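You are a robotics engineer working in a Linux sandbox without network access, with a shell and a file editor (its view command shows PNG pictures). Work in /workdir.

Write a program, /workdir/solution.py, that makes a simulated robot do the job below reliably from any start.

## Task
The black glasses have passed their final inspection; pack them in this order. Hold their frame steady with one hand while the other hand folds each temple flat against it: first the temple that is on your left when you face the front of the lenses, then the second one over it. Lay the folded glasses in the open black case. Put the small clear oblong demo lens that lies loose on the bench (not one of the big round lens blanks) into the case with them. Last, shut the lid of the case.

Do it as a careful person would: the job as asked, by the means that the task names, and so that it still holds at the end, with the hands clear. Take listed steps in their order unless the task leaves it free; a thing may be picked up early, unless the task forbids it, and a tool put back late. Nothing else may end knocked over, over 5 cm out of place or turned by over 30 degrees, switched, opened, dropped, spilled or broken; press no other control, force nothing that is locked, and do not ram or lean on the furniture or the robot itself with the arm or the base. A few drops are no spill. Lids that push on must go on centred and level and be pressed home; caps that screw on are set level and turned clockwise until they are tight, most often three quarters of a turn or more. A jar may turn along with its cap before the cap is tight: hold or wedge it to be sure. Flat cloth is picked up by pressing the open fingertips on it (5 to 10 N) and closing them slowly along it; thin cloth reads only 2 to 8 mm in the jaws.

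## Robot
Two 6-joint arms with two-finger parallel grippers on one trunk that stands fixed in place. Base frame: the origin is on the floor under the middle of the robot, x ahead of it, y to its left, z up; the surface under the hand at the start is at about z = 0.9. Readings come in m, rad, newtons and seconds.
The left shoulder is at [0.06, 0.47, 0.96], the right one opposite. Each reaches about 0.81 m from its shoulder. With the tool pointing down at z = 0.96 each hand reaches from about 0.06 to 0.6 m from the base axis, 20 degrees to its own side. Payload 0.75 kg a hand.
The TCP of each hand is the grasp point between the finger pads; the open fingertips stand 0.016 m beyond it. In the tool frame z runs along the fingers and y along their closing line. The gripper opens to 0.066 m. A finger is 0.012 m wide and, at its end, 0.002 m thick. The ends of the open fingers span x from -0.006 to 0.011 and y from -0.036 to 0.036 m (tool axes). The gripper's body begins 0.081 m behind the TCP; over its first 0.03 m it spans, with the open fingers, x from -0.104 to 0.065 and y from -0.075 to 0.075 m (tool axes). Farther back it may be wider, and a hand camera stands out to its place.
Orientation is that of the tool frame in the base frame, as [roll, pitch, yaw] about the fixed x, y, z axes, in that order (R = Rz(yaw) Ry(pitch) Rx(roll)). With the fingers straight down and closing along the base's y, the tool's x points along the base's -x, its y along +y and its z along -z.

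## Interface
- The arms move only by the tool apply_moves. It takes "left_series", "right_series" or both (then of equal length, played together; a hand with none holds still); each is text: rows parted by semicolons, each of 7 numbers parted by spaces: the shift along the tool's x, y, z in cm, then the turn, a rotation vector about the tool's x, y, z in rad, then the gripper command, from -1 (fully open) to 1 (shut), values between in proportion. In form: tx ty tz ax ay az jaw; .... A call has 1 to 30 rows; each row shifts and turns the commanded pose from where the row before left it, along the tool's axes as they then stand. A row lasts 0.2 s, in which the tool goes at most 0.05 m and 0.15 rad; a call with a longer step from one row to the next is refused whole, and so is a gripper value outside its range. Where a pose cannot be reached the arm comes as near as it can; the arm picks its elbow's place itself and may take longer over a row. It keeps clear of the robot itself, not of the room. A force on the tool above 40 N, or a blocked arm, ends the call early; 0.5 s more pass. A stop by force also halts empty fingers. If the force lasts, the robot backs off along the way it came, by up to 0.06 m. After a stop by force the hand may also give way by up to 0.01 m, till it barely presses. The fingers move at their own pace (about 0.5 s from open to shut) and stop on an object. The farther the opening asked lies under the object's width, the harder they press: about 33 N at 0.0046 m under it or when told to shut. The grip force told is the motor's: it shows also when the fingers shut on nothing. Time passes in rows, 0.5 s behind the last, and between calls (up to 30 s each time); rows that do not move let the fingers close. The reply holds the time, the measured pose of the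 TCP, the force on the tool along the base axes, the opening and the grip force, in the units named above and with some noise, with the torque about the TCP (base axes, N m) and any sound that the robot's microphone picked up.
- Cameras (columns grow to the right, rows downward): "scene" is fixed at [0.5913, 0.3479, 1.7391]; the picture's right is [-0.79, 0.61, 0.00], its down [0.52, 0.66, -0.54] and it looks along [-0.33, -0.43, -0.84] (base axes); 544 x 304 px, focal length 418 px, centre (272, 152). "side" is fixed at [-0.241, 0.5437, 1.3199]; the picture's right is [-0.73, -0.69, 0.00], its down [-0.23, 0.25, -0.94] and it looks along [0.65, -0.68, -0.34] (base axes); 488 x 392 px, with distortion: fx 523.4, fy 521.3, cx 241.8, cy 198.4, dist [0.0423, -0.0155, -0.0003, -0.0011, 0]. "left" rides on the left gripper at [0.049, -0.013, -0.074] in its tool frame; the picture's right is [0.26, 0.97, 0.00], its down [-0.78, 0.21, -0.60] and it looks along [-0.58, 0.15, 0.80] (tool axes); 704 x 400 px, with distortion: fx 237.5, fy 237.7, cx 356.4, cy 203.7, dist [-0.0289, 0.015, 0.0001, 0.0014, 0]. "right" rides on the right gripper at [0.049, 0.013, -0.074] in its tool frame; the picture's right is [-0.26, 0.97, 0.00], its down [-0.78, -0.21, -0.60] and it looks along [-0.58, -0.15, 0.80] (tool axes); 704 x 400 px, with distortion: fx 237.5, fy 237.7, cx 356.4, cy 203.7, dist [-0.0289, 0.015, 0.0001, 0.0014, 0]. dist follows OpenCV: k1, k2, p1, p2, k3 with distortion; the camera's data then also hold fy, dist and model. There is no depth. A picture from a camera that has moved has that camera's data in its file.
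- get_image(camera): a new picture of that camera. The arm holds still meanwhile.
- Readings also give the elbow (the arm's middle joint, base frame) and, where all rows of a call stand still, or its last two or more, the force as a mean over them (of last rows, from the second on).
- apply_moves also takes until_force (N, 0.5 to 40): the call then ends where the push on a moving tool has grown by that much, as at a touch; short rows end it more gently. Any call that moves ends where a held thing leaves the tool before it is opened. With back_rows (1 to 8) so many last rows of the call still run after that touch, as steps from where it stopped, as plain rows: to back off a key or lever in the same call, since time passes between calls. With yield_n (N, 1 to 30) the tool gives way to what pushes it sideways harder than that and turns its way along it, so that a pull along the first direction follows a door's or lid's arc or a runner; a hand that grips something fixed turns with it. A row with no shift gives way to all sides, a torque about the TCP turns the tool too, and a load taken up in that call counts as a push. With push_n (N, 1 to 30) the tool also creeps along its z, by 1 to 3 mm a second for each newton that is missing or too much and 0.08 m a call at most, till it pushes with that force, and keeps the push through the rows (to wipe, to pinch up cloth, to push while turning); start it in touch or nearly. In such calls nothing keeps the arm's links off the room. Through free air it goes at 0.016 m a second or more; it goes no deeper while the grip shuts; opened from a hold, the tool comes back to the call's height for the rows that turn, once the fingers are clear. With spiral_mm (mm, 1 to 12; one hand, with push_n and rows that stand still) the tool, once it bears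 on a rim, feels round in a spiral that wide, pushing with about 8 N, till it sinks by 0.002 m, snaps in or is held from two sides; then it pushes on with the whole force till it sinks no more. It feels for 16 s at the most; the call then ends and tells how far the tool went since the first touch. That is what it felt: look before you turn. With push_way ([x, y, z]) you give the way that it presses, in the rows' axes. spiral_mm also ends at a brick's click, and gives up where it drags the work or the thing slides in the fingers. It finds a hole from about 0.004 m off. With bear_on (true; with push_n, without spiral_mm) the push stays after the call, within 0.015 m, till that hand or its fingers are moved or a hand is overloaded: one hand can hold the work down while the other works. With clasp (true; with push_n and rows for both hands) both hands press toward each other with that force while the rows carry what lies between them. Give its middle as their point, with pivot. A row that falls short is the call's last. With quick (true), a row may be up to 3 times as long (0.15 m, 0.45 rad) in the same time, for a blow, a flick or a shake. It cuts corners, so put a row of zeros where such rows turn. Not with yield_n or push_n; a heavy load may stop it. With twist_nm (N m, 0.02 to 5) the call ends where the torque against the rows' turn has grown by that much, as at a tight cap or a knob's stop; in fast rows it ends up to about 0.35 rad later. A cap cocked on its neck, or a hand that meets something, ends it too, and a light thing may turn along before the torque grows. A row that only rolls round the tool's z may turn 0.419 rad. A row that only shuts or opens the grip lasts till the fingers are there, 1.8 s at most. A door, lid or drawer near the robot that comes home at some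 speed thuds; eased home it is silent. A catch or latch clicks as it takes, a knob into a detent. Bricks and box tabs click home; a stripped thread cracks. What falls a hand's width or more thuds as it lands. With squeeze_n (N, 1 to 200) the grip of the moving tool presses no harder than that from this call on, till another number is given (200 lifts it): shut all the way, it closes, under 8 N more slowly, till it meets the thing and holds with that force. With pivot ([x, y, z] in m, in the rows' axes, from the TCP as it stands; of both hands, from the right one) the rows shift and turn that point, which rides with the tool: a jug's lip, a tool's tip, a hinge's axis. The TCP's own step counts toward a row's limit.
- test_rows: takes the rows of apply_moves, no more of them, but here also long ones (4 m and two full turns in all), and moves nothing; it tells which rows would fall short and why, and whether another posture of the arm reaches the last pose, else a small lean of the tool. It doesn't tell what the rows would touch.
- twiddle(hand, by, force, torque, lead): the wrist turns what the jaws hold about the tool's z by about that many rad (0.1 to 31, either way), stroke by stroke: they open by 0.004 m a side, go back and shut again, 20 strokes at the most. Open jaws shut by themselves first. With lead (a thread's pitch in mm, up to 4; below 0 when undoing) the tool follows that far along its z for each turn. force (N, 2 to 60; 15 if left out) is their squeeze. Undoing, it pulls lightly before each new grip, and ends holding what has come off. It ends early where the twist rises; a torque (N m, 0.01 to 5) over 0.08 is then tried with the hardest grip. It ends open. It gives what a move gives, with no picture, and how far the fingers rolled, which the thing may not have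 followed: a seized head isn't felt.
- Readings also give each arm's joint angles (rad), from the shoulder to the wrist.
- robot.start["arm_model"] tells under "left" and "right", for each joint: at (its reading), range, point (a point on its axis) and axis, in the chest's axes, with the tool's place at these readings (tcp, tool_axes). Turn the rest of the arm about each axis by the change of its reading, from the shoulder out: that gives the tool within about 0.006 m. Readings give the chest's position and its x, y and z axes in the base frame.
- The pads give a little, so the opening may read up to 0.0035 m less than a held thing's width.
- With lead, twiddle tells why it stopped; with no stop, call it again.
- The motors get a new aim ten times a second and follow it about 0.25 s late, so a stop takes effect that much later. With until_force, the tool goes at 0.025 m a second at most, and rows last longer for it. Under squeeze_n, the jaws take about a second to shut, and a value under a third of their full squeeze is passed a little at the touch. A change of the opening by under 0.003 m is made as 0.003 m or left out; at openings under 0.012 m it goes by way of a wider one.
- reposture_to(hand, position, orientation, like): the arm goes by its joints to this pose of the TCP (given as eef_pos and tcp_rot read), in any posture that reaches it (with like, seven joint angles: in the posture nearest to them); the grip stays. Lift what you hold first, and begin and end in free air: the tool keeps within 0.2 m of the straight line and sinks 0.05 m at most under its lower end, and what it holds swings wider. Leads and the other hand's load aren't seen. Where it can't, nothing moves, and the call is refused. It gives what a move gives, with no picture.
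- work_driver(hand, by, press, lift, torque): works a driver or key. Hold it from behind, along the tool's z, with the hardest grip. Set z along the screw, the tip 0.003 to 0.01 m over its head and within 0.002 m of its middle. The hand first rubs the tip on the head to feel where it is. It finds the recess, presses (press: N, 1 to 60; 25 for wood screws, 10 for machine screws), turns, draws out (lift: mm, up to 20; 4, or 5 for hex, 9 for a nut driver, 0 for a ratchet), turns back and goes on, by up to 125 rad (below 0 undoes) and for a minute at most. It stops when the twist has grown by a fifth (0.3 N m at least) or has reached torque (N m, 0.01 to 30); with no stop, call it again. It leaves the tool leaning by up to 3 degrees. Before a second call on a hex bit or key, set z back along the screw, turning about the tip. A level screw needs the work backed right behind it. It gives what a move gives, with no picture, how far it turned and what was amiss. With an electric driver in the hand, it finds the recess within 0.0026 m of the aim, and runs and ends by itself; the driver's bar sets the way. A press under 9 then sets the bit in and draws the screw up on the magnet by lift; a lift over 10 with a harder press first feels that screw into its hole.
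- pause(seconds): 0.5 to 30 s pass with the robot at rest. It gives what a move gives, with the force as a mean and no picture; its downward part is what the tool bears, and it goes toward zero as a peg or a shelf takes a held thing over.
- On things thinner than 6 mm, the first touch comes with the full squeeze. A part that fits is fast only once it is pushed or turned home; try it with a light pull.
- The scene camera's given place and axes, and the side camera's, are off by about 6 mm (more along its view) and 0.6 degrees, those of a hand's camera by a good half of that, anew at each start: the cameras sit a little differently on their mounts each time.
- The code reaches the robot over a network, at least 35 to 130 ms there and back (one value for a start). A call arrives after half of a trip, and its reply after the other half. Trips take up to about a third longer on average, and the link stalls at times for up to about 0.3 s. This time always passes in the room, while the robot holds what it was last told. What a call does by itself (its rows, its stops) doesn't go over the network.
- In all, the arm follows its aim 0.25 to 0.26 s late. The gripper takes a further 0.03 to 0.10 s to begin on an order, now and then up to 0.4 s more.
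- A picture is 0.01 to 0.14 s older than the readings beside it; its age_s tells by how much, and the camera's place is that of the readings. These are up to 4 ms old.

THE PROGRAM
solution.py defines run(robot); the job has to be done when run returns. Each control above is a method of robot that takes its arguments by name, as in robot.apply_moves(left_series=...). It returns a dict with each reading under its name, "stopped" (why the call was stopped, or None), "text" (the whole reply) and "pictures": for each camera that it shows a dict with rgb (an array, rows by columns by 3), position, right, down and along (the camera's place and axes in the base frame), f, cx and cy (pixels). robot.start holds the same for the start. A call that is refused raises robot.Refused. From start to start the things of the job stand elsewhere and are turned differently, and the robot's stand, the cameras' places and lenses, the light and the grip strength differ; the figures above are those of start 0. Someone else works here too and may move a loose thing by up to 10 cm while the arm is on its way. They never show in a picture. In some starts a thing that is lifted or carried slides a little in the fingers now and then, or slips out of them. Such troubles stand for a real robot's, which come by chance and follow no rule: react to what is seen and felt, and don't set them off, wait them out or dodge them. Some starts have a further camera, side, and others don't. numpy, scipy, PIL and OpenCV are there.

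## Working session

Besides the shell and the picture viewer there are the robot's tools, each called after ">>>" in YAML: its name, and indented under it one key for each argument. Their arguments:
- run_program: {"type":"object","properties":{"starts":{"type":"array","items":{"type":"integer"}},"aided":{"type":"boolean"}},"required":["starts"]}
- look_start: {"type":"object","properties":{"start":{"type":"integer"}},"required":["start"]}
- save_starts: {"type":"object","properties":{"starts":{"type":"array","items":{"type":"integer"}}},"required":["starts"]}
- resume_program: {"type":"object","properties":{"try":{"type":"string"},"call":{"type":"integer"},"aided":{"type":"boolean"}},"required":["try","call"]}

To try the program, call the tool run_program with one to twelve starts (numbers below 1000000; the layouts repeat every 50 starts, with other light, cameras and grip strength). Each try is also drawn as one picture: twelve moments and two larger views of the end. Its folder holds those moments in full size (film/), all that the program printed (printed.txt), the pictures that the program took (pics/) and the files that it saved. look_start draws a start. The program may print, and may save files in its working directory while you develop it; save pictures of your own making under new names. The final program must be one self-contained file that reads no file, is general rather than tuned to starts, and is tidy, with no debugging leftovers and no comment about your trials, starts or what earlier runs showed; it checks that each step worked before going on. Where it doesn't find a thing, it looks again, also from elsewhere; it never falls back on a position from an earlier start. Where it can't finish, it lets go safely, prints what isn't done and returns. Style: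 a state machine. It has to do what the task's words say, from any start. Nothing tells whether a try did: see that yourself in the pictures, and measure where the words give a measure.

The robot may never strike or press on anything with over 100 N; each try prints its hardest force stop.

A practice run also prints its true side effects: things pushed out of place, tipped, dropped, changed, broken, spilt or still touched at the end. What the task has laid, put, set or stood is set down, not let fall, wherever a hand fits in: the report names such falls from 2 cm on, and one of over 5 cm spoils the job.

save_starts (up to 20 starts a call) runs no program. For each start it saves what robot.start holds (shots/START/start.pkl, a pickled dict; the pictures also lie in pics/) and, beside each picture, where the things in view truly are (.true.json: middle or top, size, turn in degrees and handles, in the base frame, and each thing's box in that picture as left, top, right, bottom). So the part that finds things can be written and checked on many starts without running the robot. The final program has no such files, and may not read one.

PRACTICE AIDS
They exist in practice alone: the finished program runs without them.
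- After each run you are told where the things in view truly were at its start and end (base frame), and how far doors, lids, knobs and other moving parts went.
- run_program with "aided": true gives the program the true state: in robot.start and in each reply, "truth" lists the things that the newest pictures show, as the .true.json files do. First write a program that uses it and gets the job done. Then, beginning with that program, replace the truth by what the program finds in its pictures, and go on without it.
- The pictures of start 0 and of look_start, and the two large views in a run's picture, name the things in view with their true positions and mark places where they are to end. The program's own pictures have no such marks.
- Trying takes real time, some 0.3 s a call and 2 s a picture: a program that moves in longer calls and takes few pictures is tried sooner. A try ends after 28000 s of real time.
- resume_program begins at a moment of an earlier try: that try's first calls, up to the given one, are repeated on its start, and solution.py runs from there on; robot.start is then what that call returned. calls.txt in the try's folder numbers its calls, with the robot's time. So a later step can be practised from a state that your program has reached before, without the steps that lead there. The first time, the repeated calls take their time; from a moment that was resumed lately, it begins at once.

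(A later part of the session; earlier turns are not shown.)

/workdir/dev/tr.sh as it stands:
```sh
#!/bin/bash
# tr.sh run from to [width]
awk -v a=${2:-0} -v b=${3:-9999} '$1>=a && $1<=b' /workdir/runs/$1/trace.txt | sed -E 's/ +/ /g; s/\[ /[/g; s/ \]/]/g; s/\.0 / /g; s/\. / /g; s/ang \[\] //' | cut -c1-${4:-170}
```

>>> run_program:
  starts: [36,10,2,4]
  aided: true

```text
start 36: the program ran to its end; ended at 51 s after 26 calls; force stops 0; side effects: none; picture: runs/021_start36/film.png
truly, at the start (base frame, m): glasses middle [0.366, -0.08, 0.918], turned -93.0 degrees; left temple middle [0.441, -0.014, 0.907], turned to 0.0 degrees (shut 0.0, open 89.0); right temple middle [0.433, -0.154, 0.907], turned to 0.0 degrees (shut 0.0, open 89.0); black glasses case top [0.543, 0.217, 0.924], turned -44.0 degrees; demo lens middle [0.403, -0.339, 0.902], turned 156.0 degrees; glasses case middle [0.549, 0.223, 0.932], turned -44.0 degrees; black case lid middle [0.603, 0.279, 0.905], turned to 138.0 degrees (shut 0.0, open 138.0)
truly, at the end (base frame, m): glasses middle [0.366, -0.08, 0.918], turned -93.0 degrees; left temple middle [0.441, -0.014, 0.907], turned to 0.0 degrees (shut 0.0, open 89.0); right temple middle [0.433, -0.154, 0.907], turned to 0.0 degrees (shut 0.0, open 89.0); black glasses case top [0.543, 0.217, 0.924], turned -44.0 degrees; demo lens middle [0.403, -0.339, 0.902], turned 156.0 degrees; glasses case middle [0.549, 0.223, 0.932], turned -44.0 degrees; black case lid middle [0.603, 0.279, 0.905], turned to 138.0 degrees (shut 0.0, open 138.0); lens cloth middle [0.462, -0.625, 0.901], its own corners [[0.45, -0.551, 0.903], [0.398, -0.665, 0.902], [0.473, -0.697, 0.903], [0.522, -0.584, 0.9]], 97%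 lying open; order card middle [0.641, -0.517, 1.148], turned -89.0 degrees; paper towel middle [0.567, 0.59, 0.902], its own corners [[0.483, 0.703, 0.904], [0.474, 0.485, 0.901], [0.651, 0.477, 0.9], [0.66, 0.696, 0.9]], 100% lying open
truly, parts that move: left temple turns from 0 (shut) to 89 (open) degrees: 0 at the start, 0 to 0 on the way, 0 at the end; right temple turns from 0 (shut) to 89 (open) degrees: 0 at the start, 0 to 0 on the way, 0 at the end; black case lid turns from 0 (shut) to 138 (open) degrees: 138 at the start, 138 to 138 on the way, 138 at the end; spray button slides from 0 (shut) to 5 (open) mm: -0 at the start, -0 to -0 on the way, -0 at the end; pliers handle turns from 0 (shut) to 30 (open) degrees: 0 at the start, 0 to 0 on the way, 0 at the end
RIGHT_CASE: there is no clear grip on the lid
RIGHT_CASE: there is no clear grip on the lid
RIGHT_CASE: there is no clear grip on the lid
RIGHT_CASE: there is no clear grip on the lid
RIGHT_CASE: there is no clear grip on the lid
RIGHT_CASE: there is no clear grip on the lid
RIGHT_CASE: there is no clear grip on the lid
RIGHT_CASE: there is no clear grip on the lid
RIGHT_CASE: there is no clear grip on the lid
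RIGHT_CASE: there is no clear grip on the lid
RIGHT_CASE: there is no clear grip on the lid
RIGHT_CASE: there is no clear grip on the lid
Not done: folding and packing the glasses, packing the demo lens, shutting the lid.

start 10: the program ran to its end; ended at 492 s after 312 calls; force stops 2, the hardest at 40 N; side effects: none; picture: runs/021_start10/film.png
truly, at the start (base frame, m): glasses middle [0.449, -0.147, 0.918], turned 101.0 degrees; left temple middle [0.393, -0.229, 0.907], turned to 0.0 degrees (shut 0.0, open 89.0); right temple middle [0.366, -0.092, 0.907], turned to 0.0 degrees (shut 0.0, open 89.0); black glasses case top [0.407, 0.067, 0.903], turned 127.0 degrees; demo lens middle [0.345, -0.274, 0.902], turned -105.0 degrees; glasses case middle [0.406, 0.066, 0.915], turned 127.0 degrees; black case lid middle [0.345, 0.021, 0.946], turned to 138.0 degrees (shut 0.0, open 138.0); paper towel middle [0.467, 0.54, 0.902], its own corners [[0.383, 0.653, 0.904], [0.374, 0.435, 0.901], [0.551, 0.427, 0.9], [0.56, 0.646, 0.9]], 100% lying open; edger window middle [0.621, 0.547, 1.207], slid to -0.0 (shut 0.0, open 0.2); lens envelope middle [0.547, -0.17, 0.9], turned -92.0 degrees; lens envelope middle [0.548, -0.078, 0.9], turned -92.0 degrees; spray button middle [0.57, 0.014, 0.982], slid to -0.0 (shut 0.0, open 0.005); order card middle [0.541, -0.567, 1.148], turned -89.0 degrees; lid middle [0.656, -0.05, 1.037], turned -82.0 degrees; lens spray middle [0.57, 0.014, 0.938], turned -90.0 degrees
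truly, at the end (base frame, m): glasses middle [0.463, 0.094, 0.921], turned 119.0 degrees; left temple middle [0.454, 0.087, 0.91], turned to 89.0 degrees (shut 0.0, open 89.0); right temple middle [0.448, 0.089, 0.91], turned to 84.7 degrees (shut 0.0, open 89.0); demo lens middle [0.438, 0.08, 0.911], turned -58.0 degrees; glasses case middle [0.45, 0.088, 0.915], turned 120.0 degrees; black case lid middle [0.451, 0.088, 0.944], turned to 0.2 degrees (shut 0.0, open 138.0); paper towel middle [0.467, 0.54, 0.902], its own corners [[0.383, 0.653, 0.904], [0.374, 0.435, 0.901], [0.551, 0.427, 0.9], [0.56, 0.646, 0.9]], 100% lying open; order card middle [0.541, -0.567, 1.148], turned -89.0 degrees; lens cloth middle [0.362, -0.675, 0.901], its own corners [[0.35, -0.601, 0.903], [0.298, -0.715, 0.902], [0.373, -0.747, 0.903], [0.422, -0.634, 0.9]], 97% lying open; lens envelope middle [0.547, -0.17, 0.9], turned -92.0 degrees; edger window middle [0.621, 0.547, 1.207], slid to -0.0 (shut 0.0, open 0.2); used lens block middle [0.434, -0.705, 0.904], turned -90.0 degrees; backing strip middle [0.634, -0.296, 0.9], turned -94.0 degrees
truly, parts that move: left temple turns from 0 (shut) to 89 (open) degrees: 0 at the start, 0 to 89 on the way, 89 at the end; right temple turns from 0 (shut) to 89 (open) degrees: 0 at the start, 0 to 84.7 on the way, 84.7 at the end; black case lid turns from 0 (shut) to 138 (open) degrees: 138 at the start, 0.2 to 138 on the way, 0.2 at the end; edger window slides from 0 (shut) to 200 (open) mm: -0 at the start, -0 to -0 on the way, -0 at the end; spray button slides from 0 (shut) to 5 (open) mm: -0 at the start, -0 to -0 on the way, -0 at the end; pliers handle turns from 0 (shut) to 30 (open) degrees: 0 at the start, 0 to 0 on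 the way, 0 at the end
STOW_GLASSES: lost track of the case: seen elsewhere
RIGHT_CASE: a move was cut short: stopped in row 2 (left hand): the force on the tool passed its limit at 40 N (the readings are from after the stop); the commanded pose is now the measured one
RIGHT_CASE: a move was cut short: stopped in row 2 (left hand): the force on the tool passed its limit at 40 N (the readings are from after the stop); the commanded pose is now the measured one
RIGHT_CASE: lost track of the case: not seen in place
The glasses and the lens are packed.

start 2: the program ran to its end; ended at 273 s after 180 calls; force stops 0; side effects: none; picture: runs/021_start2/film.png
truly, at the start (base frame, m): glasses middle [0.389, -0.043, 0.918], turned 88.0 degrees; left temple middle [0.315, -0.111, 0.907], turned to 0.0 degrees (shut 0.0, open 89.0); right temple middle [0.32, 0.029, 0.907], turned to 0.0 degrees (shut 0.0, open 89.0); black glasses case top [0.454, 0.134, 0.903], turned 48.0 degrees; demo lens middle [0.346, -0.166, 0.902], turned 147.0 degrees; glasses case middle [0.453, 0.135, 0.915], turned 48.0 degrees; black case lid middle [0.396, 0.185, 0.946], turned to 138.0 degrees (shut 0.0, open 138.0); spray button middle [0.57, 0.114, 0.982], slid to -0.0 (shut 0.0, open 0.005); lens spray middle [0.57, 0.114, 0.938], turned -90.0 degrees; lens envelope middle [0.547, -0.07, 0.9], turned -92.0 degrees; lens envelope middle [0.548, 0.022, 0.9], turned -92.0 degrees; lid middle [0.656, 0.05, 1.037], turned -82.0 degrees; precision screwdriver middle [0.609, 0.072, 0.904], turned -29.0 degrees
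truly, at the end (base frame, m): glasses middle [0.441, 0.148, 0.921], turned -131.0 degrees; left temple middle [0.45, 0.142, 0.91], turned to 89.0 degrees (shut 0.0, open 89.0); right temple middle [0.451, 0.136, 0.91], turned to 85.2 degrees (shut 0.0, open 89.0); black glasses case top [0.451, 0.137, 0.903], turned 49.0 degrees; demo lens middle [0.46, 0.127, 0.911], turned 52.0 degrees; glasses case middle [0.45, 0.138, 0.915], turned 49.0 degrees; black case lid middle [0.45, 0.138, 0.944], turned to 0.2 degrees (shut 0.0, open 138.0); lens cloth middle [0.362, -0.575, 0.901], its own corners [[0.35, -0.501, 0.903], [0.298, -0.615, 0.902], [0.373, -0.647, 0.903], [0.422, -0.534, 0.9]], 97% lying open; order card middle [0.541, -0.467, 1.148], turned -89.0 degrees; paper towel middle [0.467, 0.64, 0.902], its own corners [[0.383, 0.753, 0.904], [0.374, 0.535, 0.901], [0.551, 0.527, 0.9], [0.56, 0.746, 0.9]], 100% lying open; spray button middle [0.57, 0.114, 0.982], slid to -0.0 (shut 0.0, open 0.005); lens spray middle [0.57, 0.114, 0.938], turned -90.0 degrees
truly, parts that move: left temple turns from 0 (shut) to 89 (open) degrees: 0 at the start, 0 to 89 on the way, 89 at the end; right temple turns from 0 (shut) to 89 (open) degrees: 0 at the start, 0 to 85.2 on the way, 85.2 at the end; black case lid turns from 0 (shut) to 138 (open) degrees: 138 at the start, 0.2 to 138 on the way, 0.2 at the end; spray button slides from 0 (shut) to 5 (open) mm: -0 at the start, -0 to -0 on the way, -0 at the end; pliers handle turns from 0 (shut) to 30 (open) degrees: 0 at the start, 0 to 0 on the way, 0 at the end
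SHUT_LID: lost track of the case: not seen in place
The glasses and the lens are packed.

start 4: the program ran to its end; ended at 325 s after 197 calls; force stops 0; side effects: none; picture: runs/021_start4/film.png
truly, at the start (base frame, m): glasses middle [0.364, -0.103, 0.918], turned -48.0 degrees; left temple middle [0.37, -0.004, 0.907], turned to 0.0 degrees (shut 0.0, open 89.0); right temple middle [0.464, -0.108, 0.907], turned to 0.0 degrees (shut 0.0, open 89.0); black glasses case top [0.39, 0.138, 0.903], turned -89.0 degrees; demo lens middle [0.427, -0.267, 0.902], turned -18.0 degrees; glasses case middle [0.392, 0.138, 0.915], turned -89.0 degrees; black case lid middle [0.467, 0.139, 0.946], turned to 138.0 degrees (shut 0.0, open 138.0); spray button middle [0.62, 0.064, 0.982], slid to -0.0 (shut 0.0, open 0.005); lens envelope middle [0.597, -0.12, 0.9], turned -92.0 degrees; lens envelope middle [0.598, -0.028, 0.9], turned -92.0 degrees; lens spray middle [0.62, 0.064, 0.938], turned -90.0 degrees
truly, at the end (base frame, m): glasses middle [0.397, 0.144, 0.921], turned 88.0 degrees; left temple middle [0.386, 0.142, 0.91], turned to 89.0 degrees (shut 0.0, open 89.0); right temple middle [0.381, 0.147, 0.91], turned to 84.7 degrees (shut 0.0, open 89.0); black glasses case top [0.381, 0.142, 0.903], turned -89.0 degrees; demo lens middle [0.368, 0.143, 0.91], turned -90.0 degrees; glasses case middle [0.383, 0.142, 0.915], turned -89.0 degrees; black case lid middle [0.382, 0.142, 0.944], turned to 0.2 degrees (shut 0.0, open 138.0); lens cloth middle [0.412, -0.625, 0.901], its own corners [[0.4, -0.551, 0.903], [0.348, -0.665, 0.902], [0.423, -0.697, 0.903], [0.472, -0.584, 0.9]], 97% lying open; order card middle [0.591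, -0.517, 1.148], turned -89.0 degrees; paper towel middle [0.517, 0.59, 0.902], its own corners [[0.433, 0.703, 0.904], [0.424, 0.485, 0.901], [0.601, 0.477, 0.9], [0.61, 0.696, 0.9]], 100% lying open; used lens block middle [0.484, -0.655, 0.904], turned -90.0 degrees
truly, parts that move: left temple turns from 0 (shut) to 89 (open) degrees: 0 at the start, 0 to 89 on the way, 89 at the end; right temple turns from 0 (shut) to 89 (open) degrees: 0 at the start, 0 to 84.7 on the way, 84.7 at the end; black case lid turns from 0 (shut) to 138 (open) degrees: 138 at the start, 0.2 to 138 on the way, 0.2 at the end; spray button slides from 0 (shut) to 5 (open) mm: -0 at the start, -0 to -0 on the way, -0 at the end; pliers handle turns from 0 (shut) to 30 (open) degrees: 0 at the start, 0 to 0 on the way, 0 at the end
The glasses and the lens are packed.
```

```bash
cd /workdir/dev; ./tr.sh 021_start10 24 9999 170 | grep -v "  load\| load " | cut -c1-165 | head -75
```

```text
 24 23 found Case [408.2 66.3 911.] rot [-0.3 -0.3 126.8] ang [138.] sup 0.68/1258
 24 23 found Glasses [450.4 -146.8 914.2] rot [0.6 -0.1 101.] ang [0.1 0.2] sup 0.91/1564
 24 23 found Lens [346.2 -273.3 900.3] rot [0.2 0.2 75.2] sup 0.52/376
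 24 23 edge 0.25000000000000006
 24 23 TAKE_GLASSES cpu 12 | sses [449 -147 918] y101 t0 l 0 r 0 lens [345 -274 902] y-105 t0 case [406 66 915] y127 t0 b 138.0
 24 23 errand right lean 0 
 27 44 track Glasses [450 -146.4 913.8] rot [0.4 -0 101.3] ang [0.1 -0.2] sup 0.79/92 newest 0.79/92
 29 46 track Glasses [450.1 -146.7 914.] rot [0.4 -0 101.4] ang [0.1 -0.5] sup 0.80/166 newest 0.76/74
 32 50 grasp right 0.0069
 34 52 FOLD_FIRST cpu 15 | sses [446 -147 948] y102 t0 l 0.2 r 0.1 lens [345 -274 902] y-105 t0 case [406 66 915] y127 t0 b 138.0
 37 56 temple Glasses [37.8 4.2 18.3] rot [-180 0 -175.] ang [0 -0.5] sup 0.00/0 | sses [338 19 997] y24 t37 l 0 r 0.3 lens [345 -274 902] y-105 t0 case [406 66 915]
 43 74 temple Glasses [37.8 4.2 18.3] rot [-180 0 -175.] ang [80 -0.5] sup 0.00/0 | sses [337 19 993] y24 t37 l 79.4 r 0.3 lens [345 -274 902] y-105 t0 case [405 65 
 45 75 temple Glasses [37.8 4.2 18.3] rot [-180 0 -175.] ang [88 -0.5] sup 0.00/0 | sses [337 19 993] y23 t37 l 87.9 r 0.3 lens [345 -274 902] y-105 t0 case [405 65 
 47 77 temple Glasses [37.8 4.2 18.3] rot [-180 0 -175.] ang [89 -0.5] sup 0.00/0 | sses [338 18 992] y23 t37 l 89 r 0.3 lens [345 -274 902] y-105 t0 case [405 65 91
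 49 79 temple Glasses [37.8 4.2 18.3] rot [-180 0 -175.] ang [89 -0.5] sup 0.00/0 | sses [338 18 992] y23 t37 l 89 r 0.3 lens [345 -274 902] y-105 t0 case [405 65 91
 49 79 FOLD_SECOND cpu 17 | sses [338 18 992] y23 t37 l 89 r 0.3 lens [345 -274 902] y-105 t0 case [405 65 918] y126 t5 b 138.0
 51 79 temple Glasses [37.8 4.2 18.3] rot [-180 0 -175.] ang [89 1.] sup 0.00/0 | sses [338 18 992] y23 t37 l 89 r 0.3 lens [345 -274 902] y-105 t0 case [405 65 918]
 58 102 temple Glasses [37.8 4.2 18.3] rot [-180 0 -175.] ang [89 77.] sup 0.00/0 | sses [337 19 990] y23 t37 l 89 r 76.1 lens [345 -274 902] y-105 t0 case [404 65 9
 60 104 temple Glasses [37.8 4.2 18.3] rot [-180 0 -175.] ang [89 85.] sup 0.00/0 | sses [337 19 990] y23 t37 l 89 r 83.9 lens [345 -274 902] y-105 t0 case [404 65 9
 62 106 temple Glasses [37.8 4.2 18.3] rot [-180 0 -175.] ang [89 85.] sup 0.00/0 | sses [337 19 990] y23 t37 l 89 r 84 lens [345 -274 902] y-105 t0 case [404 65 918
 62 106 STOW_GLASSES cpu 19 | sses [337 19 990] y23 t37 l 89 r 84 lens [345 -274 902] y-105 t0 case [404 65 918] y126 t6 b 138.0
 67 117 lose Case [394.4 55.8 929.4] rot [-42.4 0.2 124.8] ang [137.5] sup 0.52/162 seen elsewhere
 67 117 PRINT STOW_GLASSES: lost track of the case: seen elsewhere
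 67 117 RECOVER cpu 19 | sses [421 -72 1041] y135 t36 l 89 r 84.2 lens [345 -274 902] y-105 t0 case [391 55 932] y125 t42 b 137.9
 74 127 found Case [394.7 55.5 928.1] rot [-41.5 -0.5 125.7] ang [137.8] sup 0.70/505
 74 127 SET_DOWN cpu 20 | sses [421 -71 1042] y135 t36 l 88.8 r 84.1 lens [345 -274 902] y-105 t0 case [391 55 932] y125 t42 b 137.9
 84 144 track Glasses [426.6 -99.8 915.9] rot [-0.5 0.2 18.2] ang [88.2 85.3] sup 0.62/82 newest 0.62/82
 84 144 RIGHT_CASE cpu 21 | sses [428 -101 918] y19 t0 l 88.8 r 84.2 lens [345 -274 902] y-105 t0 case [391 55 932] y125 t42 b 137.9
 84 144 lidgrip goal 132 shift 0.000 phi 60 cant 0
 87 152 track Case [395.3 56.4 928.6] rot [-41.5 0.1 125.5] ang [139.6] sup 0.54/109 newest 0.54/109
 91 155 track Case [394.9 56.6 928.6] rot [-41.3 0.2 125.3] ang [139.5] sup 0.54/189 newest 0.50/81
 95 160 STOPPED stopped in row 2 (left hand): the force on the tool passed its limit at 40 N (the readings are from after the stop); the commanded pose is now the me
 95 160 PRINT RIGHT_CASE: a move was cut short: stopped in row 2 (left hand): the force on the tool passed its limit at 40 N (the readings are from after the stop); 
 95 160 RECOVER cpu 21 | sses [428 -101 918] y19 t0 l 88.8 r 84.2 lens [345 -274 902] y-105 t0 case [391 55 932] y125 t42 b 137.9
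 96 161 RIGHT_CASE cpu 21 | sses [428 -101 918] y19 t0 l 88.8 r 84.2 lens [345 -274 902] y-105 t0 case [391 55 932] y125 t42 b 137.9
 96 161 lidgrip goal 132 shift 0.000 phi 60 cant -15
 98 163 track Case [395.8 56.2 928.3] rot [-41.3 0.1 125.3] ang [139.7] sup 0.54/122 newest 0.54/122
 100 165 track Case [395.5 56.1 928.4] rot [-41.6 0.1 125.1] ang [139.2] sup 0.49/196 newest 0.44/72
 104 170 STOPPED stopped in row 2 (left hand): the force on the tool passed its limit at 40 N (the readings are from after the stop); the commanded pose is now the m
 104 170 PRINT RIGHT_CASE: a move was cut short: stopped in row 2 (left hand): the force on the tool passed its limit at 40 N (the readings are from after the stop);
 104 170 RECOVER cpu 21 | sses [428 -101 918] y19 t0 l 88.8 r 84.2 lens [345 -274 902] y-105 t0 case [391 55 932] y125 t42 b 137.9
 105 171 RIGHT_CASE cpu 21 | sses [428 -101 918] y19 t0 l 88.8 r 84.2 lens [345 -274 902] y-105 t0 case [391 55 932] y125 t42 b 137.9
 105 171 lidgrip goal 132 shift 0.000 phi 60 cant -27
 107 172 track Case [395.2 55.6 928.4] rot [-41.2 -0.2 125.4] ang [139.1] sup 0.49/138 newest 0.49/138
 109 174 track Case [394.6 55.6 928.5] rot [-41.1 -0 125.4] ang [138.9] sup 0.46/208 newest 0.39/70
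 117 184 grasp left 0.0030
 126 203 lose Case [406.6 64.2 915.] rot [0 0 125.4] ang [132.] sup 0.00/0 not seen in place
 126 203 PRINT RIGHT_CASE: lost track of the case: not seen in place
 126 203 RECOVER cpu 22 | sses [428 -101 918] y19 t0 l 88.8 r 84.2 lens [345 -274 902] y-105 t0 case [422 71 932] y122 t42 b 138.0
 132 212 found Case [424.7 73 928.3] rot [-43.2 -0 122.4] ang [146.6] sup 0.44/479
 132 212 RIGHT_CASE cpu 23 | sses [428 -101 918] y19 t0 l 88.8 r 84.2 lens [345 -274 902] y-105 t0 case [422 71 932] y122 t42 b 138.0
 132 212 lidgrip goal 132 shift 0.000 phi 75 cant 0
 134 218 track Case [426.3 73.2 928.4] rot [-42 0.8 122.3] ang [140.4] sup 0.67/112 newest 0.67/112
 137 220 track Case [425.9 73 928.6] rot [-41.8 0.9 122.1] ang [139.8] sup 0.67/197 newest 0.66/85
 145 231 grasp left 0.0050
 154 249 lid Case [451.1 89.5 912.1] rot [-0.3 -0.2 121.6] ang [138.3] sup 0.63/417
 154 249 TAKE_GLASSES cpu 24 | sses [428 -101 918] y19 t0 l 88.8 r 84.2 lens [345 -274 902] y-105 t0 case [449 89 915] y121 t0 b 138.0
 154 249 errand right lean 0 Glasses [310 -0 918.5] rot [0 0 -80.] ang [88.2 85.3] sup 0.00/0
 157 256 track Glasses [430.3 -98.5 914.] rot [0.4 0.5 18.7] ang [88.4 85.3] sup 0.78/100 newest 0.78/100
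 164 263 track Glasses [431 -98.7 913.3] rot [0.9 0.7 18.7] ang [88.5 85.1] sup 0.80/210 newest 0.78/110
 167 267 grasp right 0.0073
 169 268 SET_DOWN cpu 25 | sses [430 -102 948] y18 t0 l 88.8 r 84.2 lens [345 -274 902] y-105 t0 case [449 89 915] y121 t0 b 138.0
 178 280 track Glasses [312.6 -2.6 915.7] rot [0.2 0.3 -81.1] ang [88.1 85.5] sup 0.69/104 newest 0.69/104
 178 280 TAKE_GLASSES cpu 25 | sses [309 -4 918] y-81 t0 l 88.9 r 84.6 lens [345 -274 902] y-105 t0 case [449 89 915] y121 t0 b 138.0
 178 280 errand left lean 12 
 181 288 track Glasses [312.1 -4.6 913.5] rot [-0.7 0.4 -81.1] ang [88.2 85.3] sup 0.79/124 newest 0.79/124
 186 293 track Glasses [311.9 -5.3 915.5] rot [-0.9 0.3 -81.1] ang [88.2 85.3] sup 0.82/199 newest 0.78/79
 190 298 grasp left 0.0073
 192 299 STOW_GLASSES cpu 25 | sses [312 -8 947] y-82 t1 l 89 r 84.6 lens [345 -274 902] y-105 t0 case [449 89 915] y121 t0 b 138.0
 196 306 track Case [450.6 89.2 910.4] rot [0.2 -0.2 121.5] ang [138.3] sup 0.55/268 newest 0.53/151
 198 309 track Case [452.6 90.3 911.3] rot [0.4 -0.5 120.7] ang [137.7] sup 0.59/93 newest 0.59/93
 200 311 track Case [452.7 90 910.8] rot [0.5 -0.4 120.7] ang [138.] sup 0.67/151 newest 0.75/58
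 212 327 track Case [451.5 89.4 909.8] rot [0.1 -0.2 121.6] ang [138.5] sup 0.60/404 newest 0.57/94
 212 327 packed Glasses [-3.6 -12.3 6.4] rot [-0.8 -0.4 -1.2] ang [88 85.3] 0.76
 212 327 TAKE_LENS cpu 26 | sses [462 93 921] y121 t0 l 89 r 84.7 lens [345 -274 902] y-105 t0 case [449 89 915] y121 t0 b 138.0
```

View /workdir/runs/021_start10/film.png

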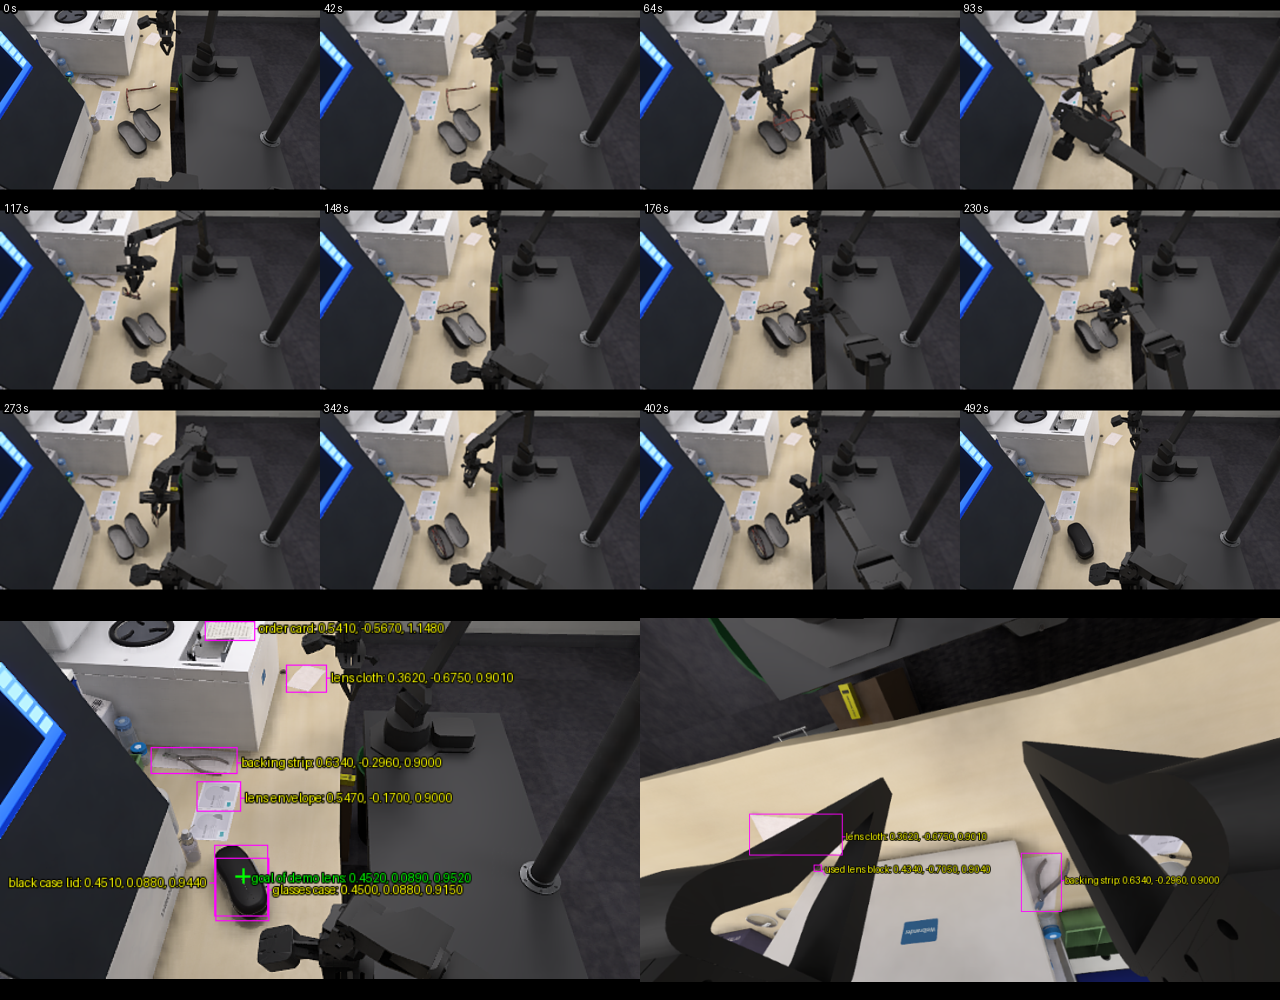

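```bash
cd /workdir/dev; ./tr.sh 021_start2 130 9999 160 | tail -22; ./tr.sh 021_start4 150 999 160 | tail -14;  ./tr.sh 021_start10 255 999 160 | tail -14; ./tr.sh 021_start36 0 30 | head -8
```

```text
 137 206 packed Glasses [0.5 13.8 7.5] rot [-1.8 -0.5 -179.2] ang [88.7 84.8] 0.70
 137 206 packed Lens [-2.1 -14.8 -5.1] rot [-17.2 -0.5 -176.7] 0.65
 137 206 RAISE_LID cpu 19 | sses [444 145 921] y-131 t0 l 89 r 85.2 lens [463 124 911] y51 t19 case [453 135 915] y48 t0 b 138.0
 137 206 lidgrip goal 76 shift 0.000 phi 14 cant 36
 139 210 track Case [452.4 138 913.3] rot [0.1 -0.3 48.8] ang [138.5] sup 0.59/75 newest 0.59/75
 141 212 track Case [452.6 137.7 913.3] rot [-0.5 -0.4 48.9] ang [137.7] sup 0.54/137 newest 0.47/62
 144 217 grasp left 0.0072
 154 236 lid Case [449.3 139.5 914.7] rot [0.1 0 49.6] ang [73.4] sup 0.69/224
 154 236 SHUT_LID cpu 20 | sses [441 148 921] y-131 t0 l 89 r 85.2 lens [460 127 911] y52 t19 case [450 138 915] y49 t0 b 72.7
 156 240 track Case [449.3 139.5 914.7] rot [0.1 0 49.6] ang [73.4] sup 0.69/224 newest 0.55/62
 159 243 lose Case [449.3 139.5 914.7] rot [0.1 0 49.6] ang [73.4] sup 0.69/224 not seen in place
 159 243 PRINT SHUT_LID: lost track of the case: not seen in place
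 159 243 RECOVER cpu 21 | sses [441 148 921] y-131 t0 l 89 r 85.2 lens [460 127 911] y52 t19 case [450 138 915] y49 t0 b 72.7
 165 249 found Case [448.3 143.2 916.4] rot [-1.1 -0.6 51.3] ang [71.2] sup 0.45/198
 165 249 SHUT_LID cpu 22 | sses [441 148 921] y-131 t0 l 89 r 85.2 lens [460 127 911] y52 t19 case [450 138 915] y49 t0 b 72.7
 167 253 track Case [448.3 143.2 916.4] rot [-1.1 -0.6 51.3] ang [71.2] sup 0.45/198 newest 0.20/60
 170 255 track Case [449.1 140.4 915.1] rot [-0.9 -0.5 49.6] ang [70.7] sup 0.61/108 newest 0.59/49
 172 261 heard: click
 179 269 lid Case [449.5 139 915.] rot [-0.9 -0.5 49.5] ang [0.] sup 0.00/0
 179 269 FINISH cpu 23 | sses [441 148 921] y-131 t0 l 89 r 85.2 lens [460 127 911] y52 t19 case [450 138 915] y49 t0 b 0.2
 180 273 PRINT The glasses and the lens are packed.
 180 273 END real 381 s, cpu 23 s | sses [441 148 921] y-131 t0 l 89 r 85.2 lens [460 127 911] y52 t19 case [450 138 915] y49 t0 b 0.2
 165 268 RAISE_LID cpu 21 | sses [400 144 921] y87 t0 l 89 r 84.6 lens [372 143 911] y-92 t19 case [387 142 915] y-90 t0 b 123.0
 165 268 lidgrip goal 76 shift 0.000 phi 45 cant -15
 167 272 track Case [385.6 139.1 915.5] rot [0.2 0.3 -89.5] ang [124.9] sup 0.80/83 newest 0.80/83
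 171 276 track Case [385.8 139.4 916.2] rot [0.5 0.3 -89.8] ang [124.6] sup 0.75/150 newest 0.66/67
 174 281 grasp left 0.0113
 183 298 lid Case [383.1 139.6 916.2] rot [0.2 0 -89.2] ang [76.6] sup 0.72/411
 183 298 SHUT_LID cpu 22 | sses [397 144 921] y88 t0 l 89 r 84.7 lens [369 143 910] y-90 t19 case [383 142 915] y-89 t0 b 76.1
 185 304 track Case [382.7 139.1 914.7] rot [0 0.3 -88.5] ang [78.2] sup 0.59/80 newest 0.59/80
 187 305 track Case [383 139.5 915.9] rot [-0 -0.3 -89.2] ang [77.4] sup 0.58/120 newest 0.46/41
 189 312 heard: click
 196 321 lid Case [382.9 139.3 915.2] rot [-0 -0.3 -89.2] ang [0.] sup 0.00/0
 196 321 FINISH cpu 23 | sses [397 144 921] y88 t0 l 89 r 84.7 lens [368 143 910] y-90 t18 case [383 142 915] y-89 t0 b 0.2
 197 325 PRINT The glasses and the lens are packed.
 197 325 END real 437 s, cpu 23 s | sses [397 144 921] y88 t0 l 89 r 84.7 lens [368 143 910] y-90 t18 case [383 142 915] y-89 t0 b 0.2
 276 428 RAISE_LID cpu 28 | sses [461 95 921] y120 t0 l 89 r 84.7 lens [438 82 911] y-58 t20 case [449 89 915] y121 t0 b 138.0
 276 428 lidgrip goal 76 shift 0.000 phi 24 cant -27
 278 433 track Case [451.8 90.2 910.] rot [-0.1 -0.2 121.8] ang [138.1] sup 0.48/73 newest 0.48/73
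 280 434 track Case [450.3 91.2 910.7] rot [-0.2 -0.2 121.8] ang [137.6] sup 0.47/131 newest 0.42/58
 284 441 grasp left 0.0116
 293 459 lid Case [452.8 88.5 912.2] rot [-0.2 -0.3 120.6] ang [75.6] sup 0.53/406
 293 459 SHUT_LID cpu 29 | sses [463 94 921] y119 t0 l 89 r 84.7 lens [438 80 911] y-58 t19 case [450 88 915] y120 t0 b 75.7
 295 466 track Case [451.1 89.4 912.2] rot [-0.2 -0.3 120.5] ang [75.3] sup 0.57/51 newest 0.57/51
 302 472 track Case [451.2 89.6 912.1] rot [-0.2 -0.2 120.5] ang [75.3] sup 0.57/90 newest 0.50/39
 304 479 heard: click
 311 488 lid Case [452.9 88 911.5] rot [-0.1 -0 120.8] ang [0.] sup 0.00/0
 311 488 FINISH cpu 30 | sses [463 94 921] y119 t0 l 89 r 84.7 lens [438 80 911] y-58 t19 case [450 88 915] y120 t0 b 0.2
 312 492 PRINT The glasses and the lens are packed.
 312 492 END real 683 s, cpu 30 s | sses [463 94 921] y119 t0 l 89 r 84.7 lens [438 80 911] y-58 t19 case [450 88 915] y120 t0 b 0.2
 0 0 SURVEY cpu 0 | sses [366 -80 918] y-93 t0 l 0 r 0 lens [403 -339 902] y156 t0 case [549 223 932] y-44 t42 b 138.0
 24 21 found Case [555 222.2 932.4] rot [-42 -0.2 -44.3] ang [139.] sup 0.44/779
 24 21 found Glasses [363.8 -78.3 919.7] rot [-0.2 -0.3 -93.4] ang [-0.3 0.1] sup 0.69/1845
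 24 21 found Lens [398.1 -337.8 906.1] rot [0.1 0.3 155.5] sup 0.68/370
 24 21 edge 0.33
 24 21 RIGHT_CASE cpu 12 | sses [366 -80 918] y-93 t0 l 0 r 0 lens [403 -339 902] y156 t0 case [549 223 932] y-44 t42 b 138.0
 24 21 PRINT RIGHT_CASE: there is no clear grip on the lid
 24 21 RECOVER cpu 13 | sses [366 -80 918] y-93 t0 l 0 r 0 lens [403 -339 902] y156 t0 case [549 223 932] y-44 t42 b 138.0
```

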